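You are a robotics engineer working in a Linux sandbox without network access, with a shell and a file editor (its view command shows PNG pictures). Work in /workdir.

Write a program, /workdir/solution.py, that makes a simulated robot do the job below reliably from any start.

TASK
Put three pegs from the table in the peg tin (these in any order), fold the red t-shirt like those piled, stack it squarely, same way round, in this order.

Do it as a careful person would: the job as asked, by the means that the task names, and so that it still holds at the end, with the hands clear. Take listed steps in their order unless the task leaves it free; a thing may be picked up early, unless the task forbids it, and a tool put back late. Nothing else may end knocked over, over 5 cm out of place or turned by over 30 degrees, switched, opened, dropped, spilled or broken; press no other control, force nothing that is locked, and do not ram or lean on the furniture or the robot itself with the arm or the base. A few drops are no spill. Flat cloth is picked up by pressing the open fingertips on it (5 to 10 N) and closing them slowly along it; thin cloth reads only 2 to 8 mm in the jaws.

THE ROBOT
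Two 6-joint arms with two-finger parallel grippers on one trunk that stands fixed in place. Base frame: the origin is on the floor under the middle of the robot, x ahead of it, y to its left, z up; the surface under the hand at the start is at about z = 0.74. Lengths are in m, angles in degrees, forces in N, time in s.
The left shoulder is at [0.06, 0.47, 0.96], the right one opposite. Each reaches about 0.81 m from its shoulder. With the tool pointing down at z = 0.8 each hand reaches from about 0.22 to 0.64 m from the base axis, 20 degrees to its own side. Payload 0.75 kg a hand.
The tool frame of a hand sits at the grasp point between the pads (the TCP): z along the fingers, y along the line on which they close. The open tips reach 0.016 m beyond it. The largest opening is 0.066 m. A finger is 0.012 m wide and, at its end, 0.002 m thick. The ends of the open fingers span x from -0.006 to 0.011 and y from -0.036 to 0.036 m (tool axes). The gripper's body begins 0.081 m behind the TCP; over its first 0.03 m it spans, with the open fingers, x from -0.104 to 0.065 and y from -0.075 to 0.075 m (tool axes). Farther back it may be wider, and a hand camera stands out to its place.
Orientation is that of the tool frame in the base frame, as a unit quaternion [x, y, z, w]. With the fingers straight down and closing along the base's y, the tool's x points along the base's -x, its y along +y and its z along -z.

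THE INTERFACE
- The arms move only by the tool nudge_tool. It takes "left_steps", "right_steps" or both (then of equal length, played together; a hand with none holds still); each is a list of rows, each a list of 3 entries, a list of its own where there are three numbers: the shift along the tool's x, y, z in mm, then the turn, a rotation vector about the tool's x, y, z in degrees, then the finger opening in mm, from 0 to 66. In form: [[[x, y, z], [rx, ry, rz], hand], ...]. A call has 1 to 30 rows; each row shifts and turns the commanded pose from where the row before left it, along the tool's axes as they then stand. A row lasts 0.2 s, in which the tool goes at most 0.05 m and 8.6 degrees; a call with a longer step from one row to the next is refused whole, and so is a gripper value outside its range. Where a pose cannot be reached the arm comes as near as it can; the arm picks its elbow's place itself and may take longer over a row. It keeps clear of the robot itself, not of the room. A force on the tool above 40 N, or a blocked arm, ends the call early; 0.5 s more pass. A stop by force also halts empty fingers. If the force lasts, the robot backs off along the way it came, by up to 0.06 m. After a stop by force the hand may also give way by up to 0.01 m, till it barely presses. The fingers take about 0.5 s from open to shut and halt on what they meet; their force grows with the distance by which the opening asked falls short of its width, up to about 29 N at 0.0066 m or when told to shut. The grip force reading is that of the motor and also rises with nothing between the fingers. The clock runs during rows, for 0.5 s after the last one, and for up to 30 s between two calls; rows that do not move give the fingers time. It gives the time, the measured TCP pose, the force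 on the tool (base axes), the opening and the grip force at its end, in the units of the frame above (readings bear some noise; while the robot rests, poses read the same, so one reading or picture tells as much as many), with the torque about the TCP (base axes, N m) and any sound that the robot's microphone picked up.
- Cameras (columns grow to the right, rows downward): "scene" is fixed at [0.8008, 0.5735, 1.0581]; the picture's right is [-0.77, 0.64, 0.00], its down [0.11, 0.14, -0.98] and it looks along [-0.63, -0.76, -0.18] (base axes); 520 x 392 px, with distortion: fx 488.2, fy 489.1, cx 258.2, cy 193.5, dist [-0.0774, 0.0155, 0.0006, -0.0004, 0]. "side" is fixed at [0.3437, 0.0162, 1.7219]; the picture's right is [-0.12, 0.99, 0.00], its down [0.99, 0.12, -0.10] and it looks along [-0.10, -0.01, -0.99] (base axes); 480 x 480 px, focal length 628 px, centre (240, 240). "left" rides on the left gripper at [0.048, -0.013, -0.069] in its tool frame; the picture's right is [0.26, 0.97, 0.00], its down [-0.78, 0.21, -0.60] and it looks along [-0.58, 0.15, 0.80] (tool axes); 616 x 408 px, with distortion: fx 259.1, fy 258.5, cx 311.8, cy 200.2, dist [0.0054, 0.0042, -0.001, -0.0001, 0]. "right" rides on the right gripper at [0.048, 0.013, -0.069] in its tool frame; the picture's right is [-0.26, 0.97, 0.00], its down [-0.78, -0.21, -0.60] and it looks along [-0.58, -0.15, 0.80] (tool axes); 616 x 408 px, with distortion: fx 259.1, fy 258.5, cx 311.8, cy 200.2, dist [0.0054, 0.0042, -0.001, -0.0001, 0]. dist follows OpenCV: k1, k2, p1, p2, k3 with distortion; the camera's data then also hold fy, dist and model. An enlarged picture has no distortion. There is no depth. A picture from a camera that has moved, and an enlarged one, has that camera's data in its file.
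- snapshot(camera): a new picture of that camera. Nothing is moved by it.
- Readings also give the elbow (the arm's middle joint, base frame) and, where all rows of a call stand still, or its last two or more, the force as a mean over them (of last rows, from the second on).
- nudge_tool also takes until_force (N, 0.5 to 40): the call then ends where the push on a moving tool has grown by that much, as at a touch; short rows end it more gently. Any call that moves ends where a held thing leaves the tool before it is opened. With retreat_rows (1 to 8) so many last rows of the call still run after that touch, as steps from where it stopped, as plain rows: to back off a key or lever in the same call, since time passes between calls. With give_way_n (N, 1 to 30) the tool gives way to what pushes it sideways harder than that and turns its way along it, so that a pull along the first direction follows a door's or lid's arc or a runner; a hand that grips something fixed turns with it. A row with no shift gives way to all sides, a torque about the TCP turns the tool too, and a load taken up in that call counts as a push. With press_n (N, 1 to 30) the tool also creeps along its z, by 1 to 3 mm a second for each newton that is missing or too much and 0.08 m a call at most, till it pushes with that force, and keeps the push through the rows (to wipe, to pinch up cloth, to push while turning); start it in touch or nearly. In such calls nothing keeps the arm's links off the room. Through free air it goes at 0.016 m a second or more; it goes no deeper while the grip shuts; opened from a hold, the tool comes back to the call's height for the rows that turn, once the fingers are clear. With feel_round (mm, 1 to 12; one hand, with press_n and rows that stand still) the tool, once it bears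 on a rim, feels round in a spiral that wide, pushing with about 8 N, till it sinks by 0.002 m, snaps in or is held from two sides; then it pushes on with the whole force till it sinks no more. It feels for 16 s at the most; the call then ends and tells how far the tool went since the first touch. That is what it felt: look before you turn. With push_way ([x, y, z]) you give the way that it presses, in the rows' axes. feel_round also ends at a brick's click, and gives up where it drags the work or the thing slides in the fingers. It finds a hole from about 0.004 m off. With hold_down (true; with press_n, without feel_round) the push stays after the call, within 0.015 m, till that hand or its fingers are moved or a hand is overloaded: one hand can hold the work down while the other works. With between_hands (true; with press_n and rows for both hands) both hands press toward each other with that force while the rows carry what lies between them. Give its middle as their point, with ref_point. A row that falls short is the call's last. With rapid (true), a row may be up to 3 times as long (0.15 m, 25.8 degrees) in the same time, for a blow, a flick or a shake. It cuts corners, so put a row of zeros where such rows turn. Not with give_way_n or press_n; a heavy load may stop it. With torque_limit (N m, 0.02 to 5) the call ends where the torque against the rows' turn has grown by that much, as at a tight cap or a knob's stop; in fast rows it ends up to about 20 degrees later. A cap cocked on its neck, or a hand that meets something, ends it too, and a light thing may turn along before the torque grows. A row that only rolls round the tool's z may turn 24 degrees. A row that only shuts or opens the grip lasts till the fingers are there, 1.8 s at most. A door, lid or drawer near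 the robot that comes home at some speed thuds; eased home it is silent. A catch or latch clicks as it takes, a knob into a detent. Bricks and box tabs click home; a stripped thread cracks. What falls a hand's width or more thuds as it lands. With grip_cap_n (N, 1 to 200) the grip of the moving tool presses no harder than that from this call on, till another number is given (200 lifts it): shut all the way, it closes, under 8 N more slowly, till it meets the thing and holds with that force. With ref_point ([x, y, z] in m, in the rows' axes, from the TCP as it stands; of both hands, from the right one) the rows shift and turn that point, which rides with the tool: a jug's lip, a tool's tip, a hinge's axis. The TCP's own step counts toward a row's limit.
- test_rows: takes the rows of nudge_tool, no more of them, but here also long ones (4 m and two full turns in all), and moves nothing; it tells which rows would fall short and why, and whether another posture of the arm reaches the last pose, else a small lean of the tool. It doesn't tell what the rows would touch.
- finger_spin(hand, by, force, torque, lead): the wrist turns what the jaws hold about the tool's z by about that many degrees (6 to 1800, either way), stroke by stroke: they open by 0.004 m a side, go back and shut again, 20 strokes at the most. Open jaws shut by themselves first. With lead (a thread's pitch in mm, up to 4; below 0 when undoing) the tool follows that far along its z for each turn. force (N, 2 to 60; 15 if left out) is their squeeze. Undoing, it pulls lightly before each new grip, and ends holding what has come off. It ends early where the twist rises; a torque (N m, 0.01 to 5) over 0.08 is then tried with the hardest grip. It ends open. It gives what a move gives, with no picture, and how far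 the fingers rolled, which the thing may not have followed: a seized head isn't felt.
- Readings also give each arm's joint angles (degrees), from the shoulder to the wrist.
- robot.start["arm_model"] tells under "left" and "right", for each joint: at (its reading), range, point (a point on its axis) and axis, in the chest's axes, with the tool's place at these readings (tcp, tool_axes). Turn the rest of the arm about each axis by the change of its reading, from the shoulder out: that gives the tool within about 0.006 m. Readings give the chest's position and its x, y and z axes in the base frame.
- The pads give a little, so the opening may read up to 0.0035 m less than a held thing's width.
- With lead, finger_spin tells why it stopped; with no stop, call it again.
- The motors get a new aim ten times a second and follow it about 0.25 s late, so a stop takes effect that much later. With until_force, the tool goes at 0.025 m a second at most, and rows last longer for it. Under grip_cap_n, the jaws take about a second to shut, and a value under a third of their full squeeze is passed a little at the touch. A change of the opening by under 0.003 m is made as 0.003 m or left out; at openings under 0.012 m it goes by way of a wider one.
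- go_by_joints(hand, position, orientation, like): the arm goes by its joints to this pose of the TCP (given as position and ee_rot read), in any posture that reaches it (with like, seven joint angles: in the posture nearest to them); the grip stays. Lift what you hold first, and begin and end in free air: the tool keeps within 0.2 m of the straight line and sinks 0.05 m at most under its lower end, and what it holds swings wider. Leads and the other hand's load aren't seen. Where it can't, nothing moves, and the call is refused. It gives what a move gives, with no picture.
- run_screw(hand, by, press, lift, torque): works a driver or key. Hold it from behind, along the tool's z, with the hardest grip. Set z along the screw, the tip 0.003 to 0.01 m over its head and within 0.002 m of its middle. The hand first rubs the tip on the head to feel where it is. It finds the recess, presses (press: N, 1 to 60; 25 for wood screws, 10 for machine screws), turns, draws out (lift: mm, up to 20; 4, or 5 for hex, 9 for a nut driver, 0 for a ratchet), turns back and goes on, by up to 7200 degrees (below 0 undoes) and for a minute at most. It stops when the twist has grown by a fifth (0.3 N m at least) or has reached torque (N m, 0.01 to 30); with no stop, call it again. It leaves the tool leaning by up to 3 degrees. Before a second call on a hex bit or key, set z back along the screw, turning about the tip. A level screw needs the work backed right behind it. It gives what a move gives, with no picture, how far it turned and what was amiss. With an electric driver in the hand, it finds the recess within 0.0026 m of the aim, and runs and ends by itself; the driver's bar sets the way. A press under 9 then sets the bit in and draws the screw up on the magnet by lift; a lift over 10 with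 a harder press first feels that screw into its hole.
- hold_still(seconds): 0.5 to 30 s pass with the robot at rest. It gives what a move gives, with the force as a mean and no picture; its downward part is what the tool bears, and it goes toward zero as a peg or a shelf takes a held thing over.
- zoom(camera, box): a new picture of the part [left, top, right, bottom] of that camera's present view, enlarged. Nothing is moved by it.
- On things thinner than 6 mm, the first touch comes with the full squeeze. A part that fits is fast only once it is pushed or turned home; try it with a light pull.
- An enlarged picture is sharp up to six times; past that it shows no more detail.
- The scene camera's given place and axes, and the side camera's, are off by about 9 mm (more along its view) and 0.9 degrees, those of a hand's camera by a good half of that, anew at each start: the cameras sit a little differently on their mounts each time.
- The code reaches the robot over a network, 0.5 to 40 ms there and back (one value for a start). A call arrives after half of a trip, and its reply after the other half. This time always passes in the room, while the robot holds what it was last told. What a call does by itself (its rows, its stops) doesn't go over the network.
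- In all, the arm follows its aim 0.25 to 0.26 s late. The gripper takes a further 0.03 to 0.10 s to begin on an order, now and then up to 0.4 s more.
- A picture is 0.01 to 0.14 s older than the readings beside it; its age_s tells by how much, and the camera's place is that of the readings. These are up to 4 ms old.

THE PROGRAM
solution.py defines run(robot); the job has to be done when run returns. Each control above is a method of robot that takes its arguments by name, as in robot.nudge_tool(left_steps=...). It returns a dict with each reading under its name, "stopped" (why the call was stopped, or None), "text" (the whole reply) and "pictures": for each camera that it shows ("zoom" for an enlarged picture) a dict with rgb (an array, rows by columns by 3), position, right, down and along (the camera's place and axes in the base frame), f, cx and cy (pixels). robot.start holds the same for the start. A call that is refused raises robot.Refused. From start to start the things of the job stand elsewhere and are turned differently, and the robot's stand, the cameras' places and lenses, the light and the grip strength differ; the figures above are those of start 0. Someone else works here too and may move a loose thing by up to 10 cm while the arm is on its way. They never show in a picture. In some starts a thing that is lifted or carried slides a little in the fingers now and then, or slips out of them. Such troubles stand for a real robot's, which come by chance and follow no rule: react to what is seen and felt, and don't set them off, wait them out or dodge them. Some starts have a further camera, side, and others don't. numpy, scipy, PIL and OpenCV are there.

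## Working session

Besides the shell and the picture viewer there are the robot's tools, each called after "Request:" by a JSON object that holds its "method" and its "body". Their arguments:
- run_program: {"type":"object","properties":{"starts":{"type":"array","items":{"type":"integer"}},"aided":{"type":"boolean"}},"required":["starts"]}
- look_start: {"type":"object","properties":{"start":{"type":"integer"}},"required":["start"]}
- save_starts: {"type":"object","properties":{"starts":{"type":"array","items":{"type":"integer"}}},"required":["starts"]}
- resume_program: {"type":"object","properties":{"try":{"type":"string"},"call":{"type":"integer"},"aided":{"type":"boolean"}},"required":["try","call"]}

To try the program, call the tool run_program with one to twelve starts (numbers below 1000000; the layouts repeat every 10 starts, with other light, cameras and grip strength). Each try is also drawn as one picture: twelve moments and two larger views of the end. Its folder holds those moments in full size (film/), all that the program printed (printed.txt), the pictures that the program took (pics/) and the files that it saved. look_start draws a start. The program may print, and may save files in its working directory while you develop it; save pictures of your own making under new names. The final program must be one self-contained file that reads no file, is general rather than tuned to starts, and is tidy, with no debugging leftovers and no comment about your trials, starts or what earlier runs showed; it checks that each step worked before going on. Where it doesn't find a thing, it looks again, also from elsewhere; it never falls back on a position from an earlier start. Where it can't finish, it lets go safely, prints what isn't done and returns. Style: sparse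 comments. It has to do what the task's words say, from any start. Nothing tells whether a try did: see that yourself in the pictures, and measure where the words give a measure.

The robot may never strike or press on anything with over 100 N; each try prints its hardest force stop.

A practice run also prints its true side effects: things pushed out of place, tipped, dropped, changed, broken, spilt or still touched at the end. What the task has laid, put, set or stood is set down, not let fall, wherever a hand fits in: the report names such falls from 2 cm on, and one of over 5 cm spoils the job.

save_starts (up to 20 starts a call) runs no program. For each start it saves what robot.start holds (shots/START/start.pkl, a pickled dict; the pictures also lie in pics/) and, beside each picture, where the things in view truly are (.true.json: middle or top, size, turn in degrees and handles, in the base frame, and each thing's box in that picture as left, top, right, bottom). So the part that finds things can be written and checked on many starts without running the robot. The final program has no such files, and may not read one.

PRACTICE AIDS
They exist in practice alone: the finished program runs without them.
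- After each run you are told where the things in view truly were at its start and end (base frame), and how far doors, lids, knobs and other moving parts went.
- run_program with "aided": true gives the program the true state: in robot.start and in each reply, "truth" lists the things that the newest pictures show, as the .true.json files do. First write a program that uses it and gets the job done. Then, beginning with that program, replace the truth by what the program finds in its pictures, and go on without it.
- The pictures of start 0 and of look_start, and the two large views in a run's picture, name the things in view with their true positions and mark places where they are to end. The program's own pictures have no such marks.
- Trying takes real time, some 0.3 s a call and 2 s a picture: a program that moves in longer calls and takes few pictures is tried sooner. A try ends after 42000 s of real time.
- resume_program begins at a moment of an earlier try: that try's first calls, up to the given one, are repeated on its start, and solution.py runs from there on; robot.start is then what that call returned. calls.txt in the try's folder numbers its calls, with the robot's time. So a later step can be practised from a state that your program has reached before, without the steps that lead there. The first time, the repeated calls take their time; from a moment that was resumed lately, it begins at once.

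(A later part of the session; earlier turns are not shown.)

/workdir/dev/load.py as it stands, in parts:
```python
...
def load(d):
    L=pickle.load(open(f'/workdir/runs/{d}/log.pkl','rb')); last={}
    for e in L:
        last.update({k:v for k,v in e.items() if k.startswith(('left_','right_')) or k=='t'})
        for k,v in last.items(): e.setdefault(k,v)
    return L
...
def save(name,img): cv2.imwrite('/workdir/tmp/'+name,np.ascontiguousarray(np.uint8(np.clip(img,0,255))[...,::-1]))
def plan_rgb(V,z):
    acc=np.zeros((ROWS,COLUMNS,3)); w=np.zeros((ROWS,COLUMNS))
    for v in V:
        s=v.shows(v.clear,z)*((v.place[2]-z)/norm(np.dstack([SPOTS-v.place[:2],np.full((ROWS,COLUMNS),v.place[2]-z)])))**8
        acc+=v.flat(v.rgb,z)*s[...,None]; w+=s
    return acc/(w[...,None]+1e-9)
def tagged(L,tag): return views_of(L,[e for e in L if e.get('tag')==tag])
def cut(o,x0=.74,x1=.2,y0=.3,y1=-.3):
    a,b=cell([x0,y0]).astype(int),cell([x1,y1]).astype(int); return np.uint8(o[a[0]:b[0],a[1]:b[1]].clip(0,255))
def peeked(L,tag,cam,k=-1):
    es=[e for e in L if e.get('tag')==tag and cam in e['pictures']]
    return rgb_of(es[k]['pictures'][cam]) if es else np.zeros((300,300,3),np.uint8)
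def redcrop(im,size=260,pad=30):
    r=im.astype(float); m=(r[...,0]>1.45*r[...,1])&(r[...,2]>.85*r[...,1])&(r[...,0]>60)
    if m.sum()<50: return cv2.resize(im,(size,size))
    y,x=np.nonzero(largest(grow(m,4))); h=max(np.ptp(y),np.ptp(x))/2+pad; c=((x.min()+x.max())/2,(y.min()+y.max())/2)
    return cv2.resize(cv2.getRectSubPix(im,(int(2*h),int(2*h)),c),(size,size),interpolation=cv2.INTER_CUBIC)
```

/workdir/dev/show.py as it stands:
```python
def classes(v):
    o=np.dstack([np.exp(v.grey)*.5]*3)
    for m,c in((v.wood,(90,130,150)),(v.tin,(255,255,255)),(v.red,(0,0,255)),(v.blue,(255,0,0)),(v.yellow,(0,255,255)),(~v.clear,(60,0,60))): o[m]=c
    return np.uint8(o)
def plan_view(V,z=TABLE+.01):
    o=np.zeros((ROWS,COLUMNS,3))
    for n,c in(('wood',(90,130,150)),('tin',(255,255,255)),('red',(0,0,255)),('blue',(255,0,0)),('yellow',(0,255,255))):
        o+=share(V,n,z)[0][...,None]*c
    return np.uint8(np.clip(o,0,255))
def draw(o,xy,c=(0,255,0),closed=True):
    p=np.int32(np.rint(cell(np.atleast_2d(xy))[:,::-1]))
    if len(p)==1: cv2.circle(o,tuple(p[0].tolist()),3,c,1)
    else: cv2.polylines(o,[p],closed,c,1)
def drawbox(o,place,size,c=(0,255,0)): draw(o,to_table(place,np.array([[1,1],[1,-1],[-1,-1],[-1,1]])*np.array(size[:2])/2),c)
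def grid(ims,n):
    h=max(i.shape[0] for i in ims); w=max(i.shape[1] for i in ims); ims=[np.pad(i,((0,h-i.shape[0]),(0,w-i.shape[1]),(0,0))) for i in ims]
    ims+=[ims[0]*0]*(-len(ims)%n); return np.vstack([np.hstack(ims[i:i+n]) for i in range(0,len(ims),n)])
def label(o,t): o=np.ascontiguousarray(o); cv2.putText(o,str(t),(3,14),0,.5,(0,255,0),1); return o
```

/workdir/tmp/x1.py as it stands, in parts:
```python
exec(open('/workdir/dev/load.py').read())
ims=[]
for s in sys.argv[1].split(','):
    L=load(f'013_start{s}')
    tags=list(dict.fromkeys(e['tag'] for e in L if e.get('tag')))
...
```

View /workdir/tmp/a.png

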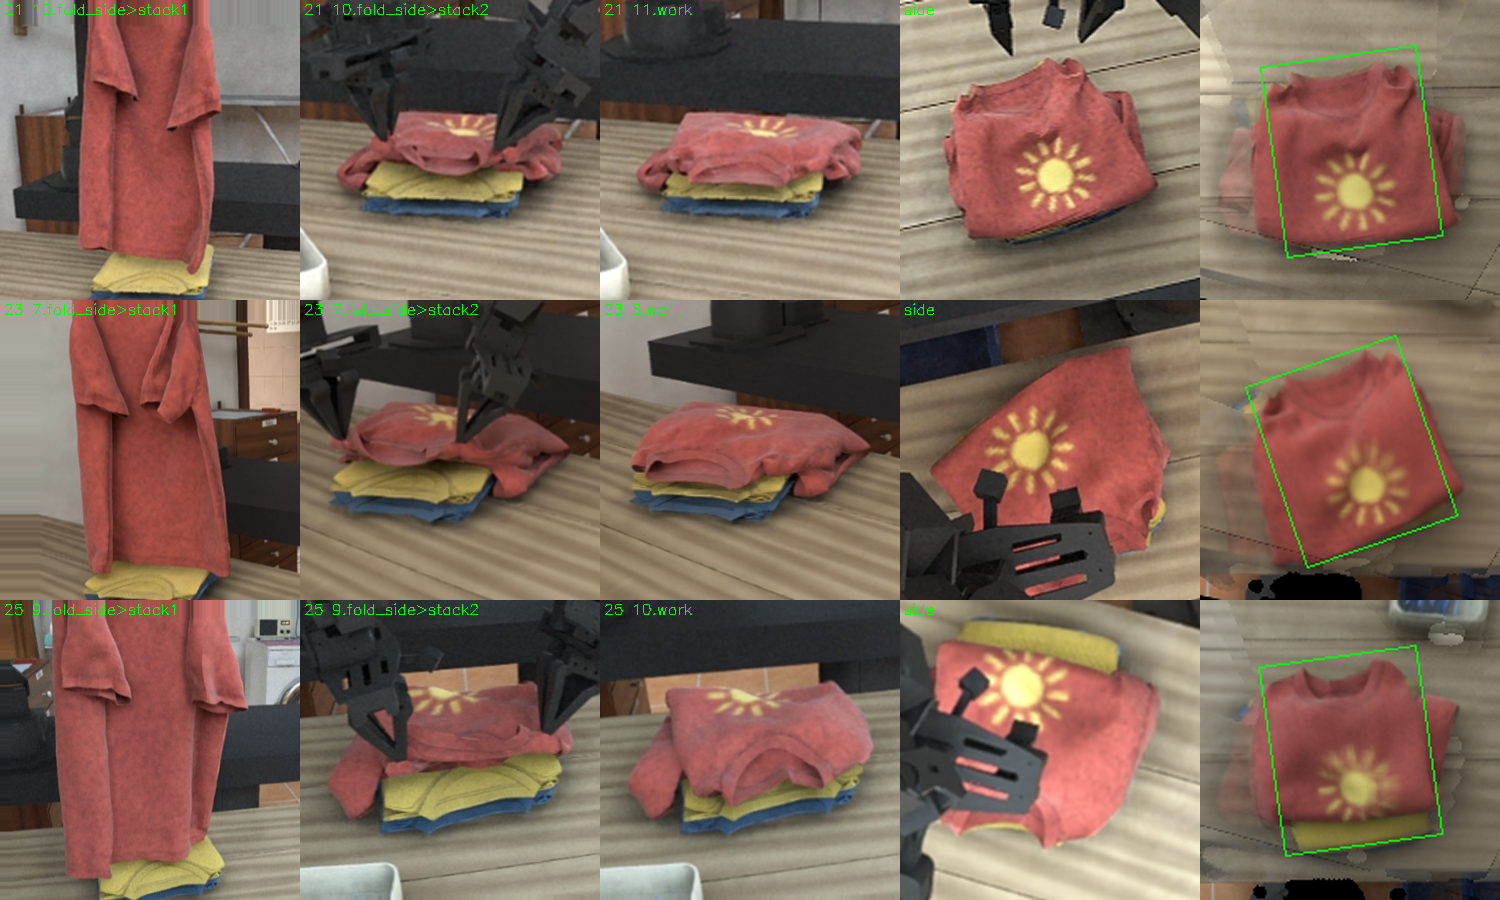

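```bash
cd /workdir; cat > tmp/x2.py <<'E'
exec(open('/workdir/dev/load.py').read())
ims=[]
for s in sys.argv[1].split(','):
    L=load(f'013_start{s}')
    tags=list(dict.fromkeys(e['tag'] for e in L if e.get('tag')))
    st=[t for t in tags if '>stack' in t]
    row=[]; Z=250
    pre=st[0].split('>')[0]
    o=cut(plan_rgb(tagged(L,pre),.75),.52,.2,.16,-.16)
    row.append(label(cv2.resize(o,(Z,Z),interpolation=cv2.INTER_CUBIC),f'{s} {pre}'))
    row.append(label(redcrop(peeked(L,pre,'scene'),Z,20),f'{s} {pre}'))
    for t in st[-2:]+[[t for t in tags if t.endswith('work')][-1]]:
        row.append(label(redcrop(peeked(L,t,'scene'),Z,20),f'{s} {t}'))
    t=[t for t in tags if t.endswith('work')][-1]
    V=tagged(L,t)
    tr=[t for e in L if e['n']<=V[-1].e['n'] for t in e.get('truth') or [] if 'yellow' in t['name']][-1]; c=tr['centre']
    o=np.uint8(plan_rgb(V,.795)); drawbox(o,np.r_[c[:2],tr['yaw']+90],(.229,.189)); o=cut(o,c[0]+.18,c[0]-.18,c[1]+.18,c[1]-.18)
    row.append(cv2.resize(o,(Z,Z),interpolation=cv2.INTER_CUBIC))
    ims+=row
save('a.png',grid(ims,6))
E
python tmp/x2.py 20,22,24,26,28,31 && echo ok
```

```text
ok
```

View /workdir/tmp/a.png

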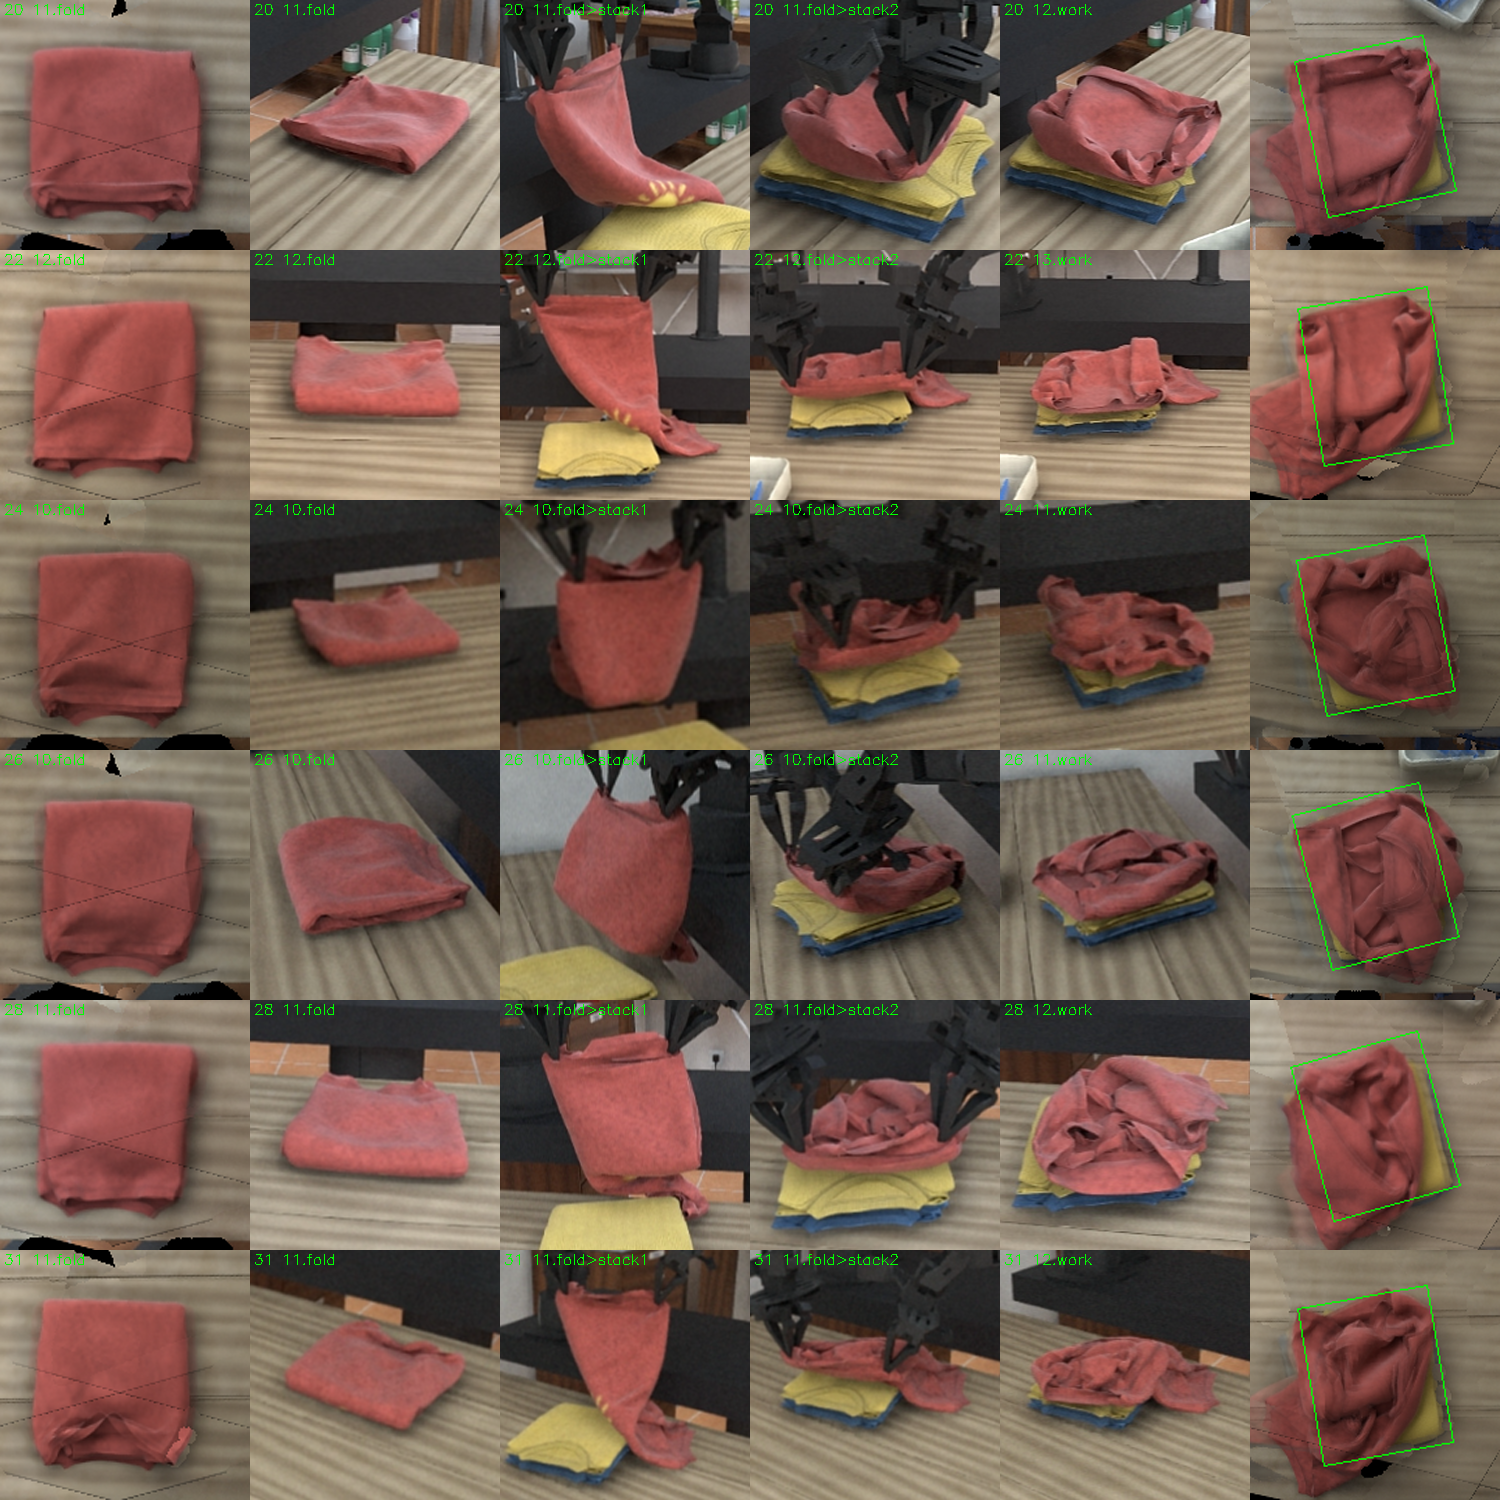

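```bash
cd /workdir; for s in 20 22 21; do echo == $s; grep -A3 -E "pinch<take<stack" runs/013_start$s/log.txt | cut -c1-170 | head -8; grep -E "PEEK" runs/013_start$s/log.txt | tail -2 | cut -c1-700; done
```

```text
== 20
#255 pinch<take<stack rows 5 t 308.6 real 4711  
     l [0.26, 0.115, 0.726] [-129.0, -0.0, -0.0] e [9.0, -6.0, 19.0] F [-3.2, 6.9, 22.1] w 53.0 
     r [0.262, -0.084, 0.73] [-59.0, -5.0, 8.0] e [9.0, 5.0, 16.0] F [-2.7, -5.4, 17.2] w 53.0
#258 pinch<take<stack rows 6 t 310.4 real 4796  
     l [0.272, 0.104, 0.73] [-129.0, -0.0, -0.0] e [8.0, -9.0, 16.0] F [-0.4, 0.9, 17.6] w 3.9 
     r [0.277, -0.074, 0.734] [-59.0, -5.0, 8.0] e [6.0, 6.0, 13.0] F [-3.3, -4.4, 11.6] w 5.1
TAKE <lambda><stack<work ({left:([0.244, 0.101] [1.0, 0.019]), right:([0.252, -0.071] [1.0, 0.019])} 0.036 0.053 20 {left:-118.896, right:-58.896} 0.05 0.74) -> {left:[0.
   PEEK 12.work {centre:(0.332 -0.168 0.787), top_z:0.827, own_corners:((0.453 -0.128 0.813) (0.45 -0.237 0.801) (0.31 -0.157 0.798) (0.271 -0.163 0.796)), lies_open:0.38, neck:(0.262 -0.06 0.742)}
   PEEK end {centre:(0.368 -0.425 0.787), top_z:0.825, own_corners:((0.499 -0.418 0.811) (0.467 -0.521 0.801) (0.35 -0.407 0.797) (0.311 -0.403 0.796)), lies_open:0.36, neck:(0.332 -0.309 0.742)}
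== 22
#280 pinch<take<stack rows 4 t 349.5 real 5788  
     l [0.252, 0.112, 0.728] [-129.0, -3.0, 0.0] e [4.0, -10.0, 17.0] F [-3.9, 7.0, 21.2] w 45.4 
     r [0.257, -0.077, 0.732] [-59.0, -8.0, 13.0] e [8.0, 8.0, 15.0] F [-1.1, -4.7, 19.3] w 46.4
#283 pinch<take<stack rows 6 t 351.3 real 5956  
     l [0.263, 0.103, 0.732] [-129.0, 0.0, 0.0] e [3.0, -10.0, 13.0] F [-3.1, 3.0, 14.7] w 6.3 
     r [0.271, -0.069, 0.736] [-59.0, -8.0, 13.0] e [4.0, 8.0, 12.0] F [-3.5, -5.4, 16.5] w 6.0
TAKE <lambda><stack<work ({left:([0.24, 0.097] [1.0, 0.011]), right:([0.25, -0.064] [1.0, 0.011])} 0.03 0.047 20 {left:-119.384, right:-59.384} 0.05 0.74) -> {left:[0.267
   PEEK 13.work {centre:(0.321 -0.154 0.785), top_z:0.843, own_corners:((0.45 -0.124 0.796) (0.451 -0.238 0.794) (0.282 -0.132 0.8) (0.306 -0.107 0.779)), lies_open:0.39, neck:(0.241 -0.031 0.742)}
   PEEK end {centre:(0.397 -0.402 0.78), top_z:0.84, own_corners:((0.475 -0.39 0.749) (0.504 -0.543 0.748) (0.4 -0.329 0.744) (0.367 -0.36 0.741)), lies_open:0.27, neck:(0.26 -0.454 0.765)}
== 21
#242 pinch<take<stack rows 4 t 297.1 real 4460  
     l [0.221, 0.077, 0.731] [-127.0, -21.0, -12.0] e [5.0, -8.0, 15.0] F [-3.3, 6.8, 18.1] w 41.0 
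     r [0.245, -0.077, 0.732] [-57.0, -10.0, 15.0] e [8.0, 3.0, 11.0] F [-3.5, -6.3, 15.1] w 43.5
#245 pinch<take<stack rows 6 t 298.9 real 4526  
     l [0.232, 0.069, 0.735] [-127.0, -15.0, -12.0] e [4.0, -9.0, 9.0] F [0.2, -1.8, 8.9] w 1.9 
     r [0.258, -0.069, 0.736] [-57.0, -10.0, 15.0] e [3.0, 4.0, 8.0] F [-3.1, -2.6, 8.7] w 3.8
TAKE <lambda><stack<work ({left:([0.216, 0.062] [0.999, 0.044]), right:([0.24, -0.068] [0.999, 0.044])} 0.026 0.043 20 {left:-117.497, right:-57.497} 0.05 0.74) -> {left:
   PEEK 11.work {centre:(0.376 -0.205 0.789), top_z:0.818, own_corners:((0.432 -0.136 0.783) (0.451 -0.304 0.752) (0.392 -0.261 0.791) (0.347 -0.102 0.755)), lies_open:0.33, neck:(0.484 -0.188 0.783)}
   PEEK end {centre:(0.416 -0.464 0.789), top_z:0.817, own_corners:((0.474 -0.395 0.783) (0.494 -0.559 0.751) (0.433 -0.519 0.791) (0.388 -0.363 0.757)), lies_open:0.33, neck:(0.524 -0.443 0.783)}
```

```bash
cd /workdir; echo == 27; grep -E "TAKE|LOCATE|REFUSED|FAILED|fall short" runs/013_start27/log.txt | cut -c1-260 | head -12; grep -A2 -E "open_heap" runs/013_start27/log.txt | cut -c1-150 | head -40
```

```text
== 27
LOCATE [0.005, -0.079, -126.672] misfit 0.797 sleeves -0.156 up False
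#86 take<open_heap<spread rows 18 t 113.4 real 613 FAILED None 
TAKE <lambda><open_heap<spread ({left:([0.194, 0.204] [0.791, -0.612]), right:([0.278, 0.024] [-0.007, 1.0])} 0.025 0.045 40 {left:25.017, right:25.017} 0.06) -> None
LOCATE [0.011, -0.067, -127.82] misfit 0.779 sleeves -0.156 up False
#103 take<open_heap<spread rows 18 t 126.8 real 675 FAILED None 
TAKE <lambda><open_heap<spread ({left:([0.194, 0.204] [0.79, -0.612]), right:([0.278, 0.024] [-0.008, 1.0])} 0.025 0.045 40 {left:25.017, right:25.017} 0.06) -> None
LOCATE [0.011, -0.073, -127.486] misfit 0.781 sleeves -0.156 up False
#120 take<open_heap<spread rows 19 t 140.4 real 757 FAILED None 
TAKE <lambda><open_heap<spread ({left:([0.192, 0.2] [0.816, -0.577]), right:([0.28, 0.024] [-0.026, 1.0])} 0.025 0.045 40 {left:26.565, right:26.565} 0.06) -> None
LOCATE [0.008, -0.076, -126.915] misfit 0.79 sleeves -0.156 up False
#137 take<open_heap<spread rows 19 t 154.1 real 838 FAILED None 
TAKE <lambda><open_heap<spread ({left:([0.194, 0.204] [0.798, -0.603]), right:([0.28, 0.024] [-0.021, 1.0])} 0.025 0.045 40 {left:25.537, right:25.537} 0.06) -> None
#78 see_heap<open_heap<spread rows 11 t 106.9 real 581  
     l [0.301, 0.139, 1.03] [-20.0, -19.0, 7.0] e [4.0, -1.0, -5.0] F [7.0, -7.5, 1.2] w 66.0 
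     r [0.281, -0.181, 1.02] [80.0, 0.0, -0.0] e [1.0, 0.0, -2.0] F [3.7, 5.6, 1.4] w 65.6
#81 see_heap<open_heap<spread rows 7 t 108.9 real 591  
     l [0.293, 0.124, 1.03] [-70.0, -7.0, 19.0] e [-0.0, 1.0, 1.0] F [-4.4, 8.3, -3.7] w 66.0 
     r [0.181, -0.181, 1.02] [63.0, 0.0, -0.0] e [2.0, 0.0, -1.0] F [1.9, 4.3, 1.5] w 65.6
SEE 2.open_heap  place [0.005, -0.079, -126.672] pile [0.364, -0.386, 11.31]
   PEEK 2.open_heap {centre:(0.294 0.139 0.773), top_z:0.843, own_corners:((0.265 0.049 0.742) (0.198 0.213 0.745) (0.272 0.204 0.741) (0.303 0.119 0.
#86 take<open_heap<spread rows 18 t 113.4 real 613 FAILED None 
     l [0.198, 0.204, 0.805] [45.0, -25.0, -25.0] e [1.0, -3.0, 33.0] F [0.4, -0.7, 2.2] w 45.9 
     r [0.288, 0.034, 0.8] [35.0, 0.0, -0.0] e [-0.0, 2.0, 5.0] F [0.5, 1.2, 2.0] w 44.5
TAKE <lambda><open_heap<spread ({left:([0.194, 0.204] [0.791, -0.612]), right:([0.278, 0.024] [-0.007, 1.0])} 0.025 0.045 40 {left:25.017, right:25.01
#87 see<spread<work rows 8 t 115.6 real 621  
     l [0.27, 0.16, 1.07] [-0.0, -8.0, 0.0] e [-1.0, 4.0, -6.0] F [-4.1, 4.9, -2.3] w 66.0 
--
#95 see_heap<open_heap<spread rows 11 t 120.3 real 644  
     l [0.303, 0.14, 1.03] [-20.0, -19.0, 7.0] e [6.0, 0.0, -11.0] F [7.4, -7.5, 2.1] w 66.0 
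     r [0.283, -0.18, 1.02] [80.0, 0.0, -0.0] e [1.0, 0.0, -6.0] F [3.6, 5.2, 2.0] w 66.0
#98 see_heap<open_heap<spread rows 7 t 122.3 real 654  
     l [0.296, 0.124, 1.03] [-70.0, -7.0, 19.0] e [1.0, 3.0, -5.0] F [-5.4, 7.4, -2.3] w 66.0 
     r [0.183, -0.18, 1.02] [63.0, 0.0, -0.0] e [0.0, 1.0, -4.0] F [2.0, 4.9, 1.3] w 66.0
SEE 4.open_heap  place [0.011, -0.067, -127.82] pile [0.364, -0.386, 11.31]
   PEEK 4.open_heap {centre:(0.294 0.139 0.773), top_z:0.843, own_corners:((0.265 0.049 0.742) (0.198 0.213 0.745) (0.272 0.204 0.741) (0.303 0.119 0.
#103 take<open_heap<spread rows 18 t 126.8 real 675 FAILED None 
     l [0.198, 0.204, 0.805] [45.0, -25.0, -25.0] e [-0.0, 1.0, 34.0] F [0.5, -1.2, 2.0] w 44.2 
     r [0.288, 0.034, 0.8] [35.0, 0.0, -0.0] e [-1.0, 2.0, 2.0] F [0.4, 0.9, 1.8] w 45.9
TAKE <lambda><open_heap<spread ({left:([0.194, 0.204] [0.79, -0.612]), right:([0.278, 0.024] [-0.008, 1.0])} 0.025 0.045 40 {left:25.017, right:25.017
#104 see<spread<work rows 8 t 128.9 real 683  
     l [0.27, 0.16, 1.07] [-0.0, -8.0, 0.0] e [0.0, 3.0, -8.0] F [-4.3, 5.2, -2.2] w 66.0 
--
#112 see_heap<open_heap<spread rows 11 t 133.4 real 713  
     l [0.303, 0.14, 1.03] [-20.0, -19.0, 7.0] e [6.0, 1.0, -12.0] F [6.7, -8.0, 1.6] w 66.0 
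     r [0.283, -0.18, 1.02] [80.0, 0.0, -0.0] e [1.0, -2.0, -9.0] F [4.3, 4.1, 1.5] w 66.0
#115 see_heap<open_heap<spread rows 7 t 135.4 real 726  
     l [0.296, 0.124, 1.03] [-70.0, -7.0, 19.0] e [-0.0, 3.0, -7.0] F [-4.5, 7.1, -2.5] w 66.0 
     r [0.183, -0.18, 1.02] [63.0, 0.0, -0.0] e [2.0, -1.0, -5.0] F [2.6, 5.3, 1.5] w 66.0
SEE 6.open_heap  place [0.011, -0.073, -127.486] pile [0.364, -0.386, 11.31]
   PEEK 6.open_heap {centre:(0.294 0.139 0.773), top_z:0.843, own_corners:((0.265 0.049 0.742) (0.198 0.213 0.745) (0.272 0.204 0.741) (0.303 0.119 0.
#120 take<open_heap<spread rows 19 t 140.4 real 757 FAILED None 
     l [0.196, 0.201, 0.805] [47.0, -27.0, -28.0] e [0.0, -0.0, 36.0] F [0.3, -1.1, 2.4] w 45.9 
```

```bash
cd /workdir; grep -A2 -E "pick_peg|place_peg" runs/013_start29/log.txt | grep -vE "^--|^     l" | cut -c1-130 | paste - - | cut -c1-210 | head -70; grep -E "^pile" runs/013_start29/log.txt; cat runs/013_start29/printed.txt | tail -3
```

```text
#23 pick_peg<stow_pegs<work rows 12 t 33.1 real 185  	     r [0.328, -0.085, 0.8] [105.0, -7.0, 24.0] e [1.0, 2.0, 7.0] F [1.8, 0.8, 2.3] w 66.0
#25 pick_peg<stow_pegs<work rows 5 t 34.8 real 194  	     r [0.325, -0.08, 0.742] [107.0, -7.0, 24.0] e [1.0, 1.0, 6.0] F [-1.2, -1.0, 2.2] w 36.1
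#26 pick_peg<stow_pegs<work rows 7 t 37.1 real 206  	     r [0.325, -0.08, 0.782] [107.0, -7.0, 24.0] e [-1.0, -2.0, -7.0] F [2.7, 2.0, -3.9] w 14.3
#27 place_peg<stow_pegs<work rows 8 t 39.4 real 220  	     r [0.51, -0.094, 0.828] [66.0, 11.0, 20.0] e [-7.0, -2.0, -16.0] F [0.6, -0.5, -4.4] w 14.3
#29 place_peg<stow_pegs<work rows 6 t 41.2 real 232  	     r [0.645, -0.103, 0.806] [36.0, 24.0, 18.0] e [-4.0, 3.0, 0.0] F [-6.0, -3.6, 0.8] w 14.4
#30 place_peg<stow_pegs<work rows 5 t 42.8 real 241  	     r [0.649, -0.106, 0.756] [36.0, 24.0, 18.0] e [-6.0, 5.0, -1.0] F [-8.8, -4.7, 2.5] w 14.4
#31 place_peg<stow_pegs<work rows 6 t 44.5 real 250  	     r [0.649, -0.106, 0.85] [36.0, 24.0, 18.0] e [-8.0, 3.0, -23.0] F [-0.5, 0.3, -3.2] w 23.4
#33 pick_peg<stow_pegs<work rows 10 t 47.5 real 264  	     r [0.291, -0.197, 0.8] [-0.0, 22.0, -0.0] e [3.0, 3.0, 6.0] F [0.7, 1.5, 2.4] w 66.0
#35 pick_peg<stow_pegs<work rows 5 t 49.1 real 276  	     r [0.281, -0.228, 0.742] [5.0, 20.0, -0.0] e [0.0, 5.0, 8.0] F [-5.8, -1.8, 12.7] w 36.7
#36 pick_peg<stow_pegs<work rows 8 t 51.5 real 291  	     r [0.281, -0.228, 0.782] [5.0, 22.0, -0.0] e [2.0, 2.0, 1.0] F [2.7, 2.6, -2.9] w 3.8
#37 pick_peg<stow_pegs<work rows 2 t 52.4 real 295  	     r [0.281, -0.228, 0.746] [5.0, 20.0, -0.0] e [-2.0, 2.0, 5.0] F [-1.8, -2.4, 2.5] w 3.8
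#38 pick_peg<stow_pegs<work rows 1 t 53.4 real 299  	     r [0.281, -0.228, 0.746] [5.0, 20.0, -0.0] e [-1.0, 2.0, 4.0] F [-0.9, -1.0, 0.8] w 35.7
#39 seek_tin<seek_pegs<stow_pegs rows 10 t 56.0 real 308  	#46 pick_peg<stow_pegs<work rows 14 t 63.3 real 344  
     r [0.265, -0.113, 0.8] [90.0, -2.0, 25.0] e [3.0, 2.0, 8.0] F [1.2, 0.5, 1.6] w 65.8	#48 pick_peg<stow_pegs<work rows 5 t 65.0 real 352  
     r [0.26, -0.108, 0.741] [90.0, -2.0, 25.0] e [3.0, 4.0, 10.0] F [-1.2, -3.3, 8.6] w 35.6	#49 pick_peg<stow_pegs<work rows 7 t 76.7 real 396  
     r [0.26, -0.108, 0.781] [90.0, -2.0, 25.0] e [1.0, 1.0, -2.0] F [2.5, 2.9, -4.5] w 18.5	#50 place_peg<stow_pegs<work rows 8 t 79.1 real 408  
     r [0.501, -0.108, 0.835] [59.0, 18.0, 24.0] e [-6.0, -2.0, -15.0] F [-0.1, -0.1, -3.9] w 18.5	#52 place_peg<stow_pegs<work rows 5 t 80.7 real 417  
     r [0.676, -0.109, 0.813] [36.0, 32.0, 23.0] e [-6.0, 1.0, -5.0] F [-11.1, -7.7, 2.1] w 18.5	#53 place_peg<stow_pegs<work rows 4 t 82.2 real 423  
     r [0.682, -0.109, 0.766] [36.0, 32.0, 23.0] e [-0.0, 7.0, 14.0] F [-9.9, -4.7, 8.6] w 18.5	#54 place_peg<stow_pegs<work rows 6 t 84.2 real 432  
     r [0.682, -0.109, 0.85] [36.0, 32.0, 23.0] e [-8.0, 2.0, -25.0] F [-0.4, 0.2, -3.4] w 27.4	#56 pick_peg<stow_pegs<work rows 16 t 88.2 real 450  
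     r [0.227, -0.578, 0.8] [30.0, -19.0, 13.0] e [2.0, 6.0, 1.0] F [1.3, 0.2, 1.7] w 63.4	#65 pick_peg<stow_pegs<work rows 9 t 97.5 real 503  
     r [0.345, -0.471, 0.8] [8.0, 25.0, 4.0] e [2.0, 6.0, 4.0] F [1.5, -0.1, 0.8] w 63.4	#74 pick_peg<stow_pegs<work rows 15 t 107.7 real 555  
     r [0.484, -0.744, 0.8] [-74.0, 7.0, -24.0] e [-0.0, 12.0, -4.0] F [-1.3, 1.1, 2.0] w 63.4	#83 pick_peg<stow_pegs<work rows 11 t 116.7 real 613 FAILED stopped in row 7 (right hand): the arm was blocked (han
     r [0.318, -0.591, 0.8] [8.0, 25.0, 3.0] e [-29.0, 197.0, 152.0] F [1.4, 1.0, 0.3] w 63.4	#92 pick_peg<stow_pegs<work rows 10 t 124.0 real 671 FAILED stopped in row 7 (right hand): the arm was blocked (uppe
     r [0.323, -0.544, 0.8] [12.0, 24.0, 5.0] e [-24.0, 130.0, 133.0] F [-1.1, -4.5, -1.9] w 63.4	#101 pick_peg<stow_pegs<work rows 11 t 131.5 real 712 FAILED stopped in row 7 (right hand): the arm was blocked 
     r [0.318, -0.596, 0.8] [22.0, 23.0, 9.0] e [-25.0, 201.0, 166.0] F [-1.9, -4.4, -3.3] w 63.4	#109 peg_grip<pick_peg<stow_pegs right hand would fall short: row 3 (row 3: the arm can't take that pose from th
#111 pick_peg<stow_pegs<work rows 9 t 139.3 real 758  	     r [0.342, -0.471, 0.8] [7.0, 15.0, 2.0] e [3.0, 3.0, 4.0] F [1.1, 0.9, 1.8] w 63.4
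#120 pick_peg<stow_pegs<work rows 10 t 147.5 real 804 FAILED stopped in row 7 (right hand): the arm was blocked (hand on something	     r [0.325, -0.544, 0.8] [11.0, 25.0, 5.0] e [-24.0, 142.0, 146.0] F [-2.1, 
#129 pick_peg<stow_pegs<work rows 11 t 155.3 real 846 FAILED stopped in row 7 (right hand): the arm was blocked (hand on something	     r [0.322, -0.595, 0.8] [21.0, 23.0, 9.0] e [-24.0, 187.0, 153.0] F [-1.1, 
#138 pick_peg<stow_pegs<work rows 10 t 163.1 real 889 FAILED stopped in row 7 (right hand): the arm was blocked (hand on something	     r [0.324, -0.545, 0.8] [16.0, 24.0, 7.0] e [-26.0, 154.0, 148.0] F [-1.3, 
#146 peg_grip<pick_peg<stow_pegs right hand would fall short: row 3 (row 3: the arm can't take that pose from this posture; short 	#148 pick_peg<stow_pegs<work rows 9 t 171.3 real 931  
     r [0.346, -0.471, 0.8] [8.0, 15.0, 2.0] e [8.0, 7.0, 9.0] F [1.5, 0.8, 1.8] w 63.4	#157 pick_peg<stow_pegs<work rows 11 t 179.7 real 980 FAILED stopped in row 7 (right hand): the arm was blocked (hand on s
     r [0.32, -0.599, 0.8] [28.0, 22.0, 12.0] e [-24.0, 188.0, 157.0] F [-3.8, -4.6, -2.4] w 63.4	#166 pick_peg<stow_pegs<work rows 10 t 187.9 real 1041 FAILED stopped in row 7 (right hand): the arm was blocked
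     r [0.322, -0.546, 0.8] [16.0, 24.0, 7.0] e [-26.0, 155.0, 151.0] F [-2.9, -3.4, -3.0] w 63.4	#175 pick_peg<stow_pegs<work rows 9 t 196.4 real 1104  
     r [0.347, -0.47, 0.8] [9.0, 25.0, 4.0] e [8.0, 9.0, 8.0] F [0.8, 0.1, 0.8] w 63.4	#184 pick_peg<stow_pegs<work rows 10 t 205.8 real 1173  
     r [0.337, -0.519, 0.8] [6.0, 25.0, 2.0] e [9.0, 8.0, 8.0] F [1.4, 0.7, 1.9] w 63.4	
pile [0.38, -0.34, 17.447] 0.218 0.182 0.782 tin [0.661, -0.106, 170.998] pegs [0.291, -0.197, -0.017] [0.328, -0.085, 105.439] [0.265, -0.114, 89.986]
Stopped: a peg couldn't be taken.
Not done: pegs in the tin, shirt folded, shirt stacked.
```

```bash
cd /workdir; grep -E "PUSH|^pile|SEE|LOCATE" runs/013_start30/log.txt | cut -c1-200; for s in 20 21 22 23 24 25 26 28 31; do echo == $s; grep -E "PUSH" runs/013_start$s/log.txt | cut -c1-120; done
```

```text
pile [0.383, -0.447, 2.862] 0.221 0.184 0.778 tin [0.489, -0.11, 147.979] pegs [0.376, -0.153, 86.92] [0.393, -0.25, 167.698] [0.296, -0.151, 75.712]
SEE 1.spread  place None pile [0.383, -0.447, 2.862]
LOCATE [0.22, 0.063, -133.521] misfit 0.766 sleeves -0.132 up False
SEE 2.open_heap  place [0.22, 0.063, -133.521] pile [0.383, -0.447, 2.862]
SEE 3.open_heap  place [0.22, 0.063, -133.521] pile [0.383, -0.447, 2.862]
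SEE 4.spread  place [0.22, 0.063, -133.521] pile [0.383, -0.447, 2.862]
LOCATE [0.274, 0.051, 176.204] misfit 0.094 sleeves 0.049 up False
SEE 5.spread  place [0.274, 0.051, 176.204] pile [0.383, -0.447, 2.862]
LOCATE [0.23, 0.012, 178.399] misfit 0.015 sleeves 0.036 up False
SEE 6.fold_side  place [0.23, 0.012, 178.399] pile [0.383, -0.447, 2.862]
SEE 7.fold_side  place [0.23, 0.012, 178.399] pile [0.383, -0.447, 2.862]
SEE 8.fold_side  place [0.23, 0.012, 178.399] pile [0.383, -0.447, 2.862]
SEE 9.fold_side  place [0.23, 0.012, 178.399] pile [0.383, -0.447, 2.862]
SEE 10.fold  place [0.23, 0.012, 178.399] pile [0.383, -0.447, 2.862]
PUSH from [0.382, -0.446, 2.045] goal [0.372, -0.196, 8.0] -> ([0.382, -0.436, 2.045] right [0.386, -0.567, 0.749, 92.045, -0.785, 21.986] [0.385, -0.537, 0.749, 92.045, -0.785, 21.986])
PUSH from [0.382, -0.438, 6.789] goal [0.372, -0.196, 8.0] -> ([0.372, -0.318, 2.789] right [0.391, -0.559, 0.749, 96.789, -2.601, 21.846] [0.372, -0.419, 0.749, 92.789, -1.07, 21.974])
PUSH from [0.375, -0.322, 7.765] goal [0.372, -0.196, 8.0] -> ([0.368, -0.253, 3.765] right [0.382, -0.443, 0.749, 97.765, -2.972, 21.798] [0.365, -0.354, 0.749, 93.765, -1.445, 21.953])
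PUSH from [0.37, -0.257, 8.931] goal [0.372, -0.196, 8.0] -> ([0.367, -0.237, 8.931] right [0.389, -0.376, 0.749, 98.931, -3.415, 21.733] [0.383, -0.337, 0.749, 98.931, -3.415, 21.733])
PUSH from [0.369, -0.241, 13.496] goal [0.372, -0.196, 8.0] -> ([0.367, -0.231, 13.496] right [0.397, -0.358, 0.749, 103.496, -5.134, 21.393] [0.39, -0.329, 0.749, 103.496, -5.134, 21.393])
PUSH from [0.368, -0.234, 16.113] goal [0.382, -0.446, 2.045] -> ([0.391, -0.443, -3.887] right [0.349, -0.114, 0.749, -73.887, 6.106, -21.136] [0.413, -0.343, 0.749, -93.887, -1.491, -21.949])
PUSH from [0.39, -0.439, -5.128] goal [0.382, -0.446, 2.045] -> None
== 20
PUSH from [0.381, -0.445, 2.045] goal [0.372, -0.196, 8.0] -> ([0.364, -0.206, 6.045] right [0.388, -0.565, 0.749, 92.04
PUSH from [0.369, -0.21, 10.008] goal [0.372, -0.196, 8.0] -> ([0.367, -0.2, 10.008] right [0.39, -0.328, 0.749, 100.008
PUSH from [0.368, -0.204, 14.036] goal [0.372, -0.196, 8.0] -> None
PUSH from [0.368, -0.204, 14.036] goal [0.381, -0.445, 2.045] -> ([0.385, -0.443, -5.964] right [0.352, -0.084, 0.749, -
PUSH from [0.384, -0.418, -5.711] goal [0.381, -0.445, 2.045] -> ([0.383, -0.448, -1.711] right [0.376, -0.297, 0.749, -
PUSH from [0.382, -0.435, -19.654] goal [0.381, -0.445, 2.045] -> None
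== 21
PUSH from [0.424, -0.456, -2.663] goal [0.372, -0.196, 8.0] -> ([0.394, -0.454, -2.663] right [0.564, -0.462, 0.749, -2.
PUSH from [0.39, -0.454, -1.637] goal [0.372, -0.196, 8.0] -> ([0.379, -0.195, 6.363] right [0.391, -0.575, 0.749, 88.36
PUSH from [0.388, -0.201, 7.853] goal [0.372, -0.196, 8.0] -> None
PUSH from [0.388, -0.201, 7.853] goal [0.424, -0.456, -2.663] -> ([0.414, -0.46, 3.853] right [0.374, -0.082, 0.749, -82
PUSH from [0.428, -0.458, 6.483] goal [0.424, -0.456, -2.663] -> None
== 22
PUSH from [0.38, -0.488, 28.072] goal [0.372, -0.196, 8.0] -> ([0.459, -0.446, 28.072] right [0.256, -0.554, 0.749, 28.0
PUSH from [0.461, -0.445, 30.343] goal [0.372, -0.196, 8.0] -> ([0.379, -0.198, 6.343] right [0.51, -0.557, 0.749, 120.3
PUSH from [0.38, -0.202, 10.62] goal [0.372, -0.196, 8.0] -> None
PUSH from [0.38, -0.202, 10.62] goal [0.38, -0.488, 28.072] -> ([0.455, -0.451, 22.62] right [0.351, -0.084, 0.749, -79.
PUSH from [0.436, -0.409, 27.072] goal [0.38, -0.488, 28.072] -> ([0.454, -0.444, 27.072] right [0.381, -0.301, 0.749, -
PUSH from [0.446, -0.425, 27.897] goal [0.38, -0.488, 28.072] -> ([0.455, -0.443, 27.897] right [0.389, -0.318, 0.749, -
PUSH from [0.444, -0.435, 11.056] goal [0.38, -0.488, 28.072] -> ([0.368, -0.461, 27.056] right [0.575, -0.377, 0.749, 1
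PUSH from [0.394, -0.376, 70.665] goal [0.38, -0.488, 28.072] -> ([0.465, -0.412, 54.665] right [0.29, -0.306, 0.749, -1
== 23
PUSH from [0.417, -0.398, -4.185] goal [0.372, -0.196, 8.0] -> ([0.403, -0.188, 11.815] right [0.42, -0.518, 0.749, 85.8
PUSH from [0.41, -0.195, 16.26] goal [0.372, -0.196, 8.0] -> ([0.381, -0.203, 12.26] right [0.55, -0.176, 0.749, 16.26, 
PUSH from [0.377, -0.207, 18.06] goal [0.372, -0.196, 8.0] -> None
PUSH from [0.377, -0.207, 18.06] goal [0.417, -0.398, -4.185] -> ([0.41, -0.394, 2.06] right [0.352, -0.089, 0.749, -71.
PUSH from [0.422, -0.378, 14.349] goal [0.417, -0.398, -4.185] -> None
== 24
PUSH from [0.479, -0.375, -11.07] goal [0.372, -0.196, 8.0] -> ([0.381, -0.356, -11.07] right [0.614, -0.402, 0.749, 168
PUSH from [0.369, -0.361, -7.853] goal [0.372, -0.196, 8.0] -> ([0.368, -0.191, 8.147] right [0.367, -0.483, 0.749, 82.1
PUSH from [0.377, -0.194, 12.529] goal [0.372, -0.196, 8.0] -> None
PUSH from [0.377, -0.194, 12.529] goal [0.479, -0.375, -11.07] -> ([0.384, -0.364, -7.471] right [0.369, -0.073, 0.749, 
PUSH from [0.385, -0.356, -12.848] goal [0.479, -0.375, -11.07] -> ([0.473, -0.376, -12.848] right [0.251, -0.326, 0.749
PUSH from [0.474, -0.39, -17.784] goal [0.479, -0.375, -11.07] -> None
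== 25
PUSH from [0.397, -0.428, 15.255] goal [0.372, -0.196, 8.0] -> ([0.36, -0.201, 3.255] right [0.421, -0.547, 0.749, 105.2
PUSH from [0.371, -0.211, 4.939] goal [0.372, -0.196, 8.0] -> ([0.369, -0.192, 4.939] right [0.382, -0.332, 0.749, 94.93
PUSH from [0.371, -0.196, 9.273] goal [0.372, -0.196, 8.0] -> None
PUSH from [0.371, -0.196, 9.273] goal [0.397, -0.428, 15.255] -> ([0.408, -0.423, 9.273] right [0.351, -0.076, 0.749, -8
PUSH from [0.441, -0.424, 10.305] goal [0.397, -0.428, 15.255] -> ([0.402, -0.43, 6.305] right [0.582, -0.414, 0.749, 10
PUSH from [0.424, -0.426, 10.081] goal [0.397, -0.428, 15.255] -> ([0.394, -0.431, 10.081] right [0.562, -0.401, 0.749, 
PUSH from [0.416, -0.428, 10.008] goal [0.397, -0.428, 15.255] -> None
== 26
PUSH from [0.465, -0.542, 11.31] goal [0.372, -0.2, 8.0] -> ([0.396, -0.199, 11.31] right [0.488, -0.661, 0.749, 101.31,
PUSH from [0.399, -0.208, 16.587] goal [0.372, -0.2, 8.0] -> None
PUSH from [0.399, -0.208, 16.587] goal [0.465, -0.542, 11.31] -> ([0.474, -0.539, 8.587] right [0.368, -0.09, 0.749, -73
PUSH from [0.452, -0.552, 12.7] goal [0.465, -0.542, 11.31] -> None
== 28
PUSH from [0.456, -0.402, 19.231] goal [0.372, -0.196, 8.0] -> ([0.401, -0.2, 11.231] right [0.49, -0.518, 0.749, 109.23
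PUSH from [0.401, -0.202, 15.781] goal [0.372, -0.196, 8.0] -> None
PUSH from [0.401, -0.202, 15.781] goal [0.456, -0.402, 19.231] -> ([0.458, -0.404, 15.781] right [0.368, -0.086, 0.749, 
PUSH from [0.469, -0.382, 21.801] goal [0.456, -0.402, 19.231] -> None
== 31
PUSH from [0.428, -0.456, -2.603] goal [0.372, -0.196, 8.0] -> ([0.398, -0.454, -2.603] right [0.568, -0.462, 0.749, -2.
PUSH from [0.397, -0.455, 0.0] goal [0.372, -0.196, 8.0] -> ([0.379, -0.196, 8.0] right [0.402, -0.576, 0.749, 90.0, 0.0
PUSH from [0.384, -0.201, 10.305] goal [0.372, -0.196, 8.0] -> None
PUSH from [0.384, -0.201, 10.305] goal [0.428, -0.456, -2.603] -> ([0.422, -0.458, 6.305] right [0.365, -0.082, 0.749, -
PUSH from [0.417, -0.419, -14.826] goal [0.428, -0.456, -2.603] -> ([0.41, -0.458, -6.826] right [0.418, -0.294, 0.749, 
PUSH from [0.416, -0.424, -10.784] goal [0.428, -0.456, -2.603] -> ([0.412, -0.454, -6.784] right [0.418, -0.302, 0.749,
PUSH from [0.416, -0.425, -10.235] goal [0.428, -0.456, -2.603] -> ([0.412, -0.455, -6.235] right [0.417, -0.302, 0.749,
PUSH from [0.415, -0.427, -8.673] goal [0.428, -0.456, -2.603] -> ([0.412, -0.457, -4.673] right [0.413, -0.305, 0.749, 
```

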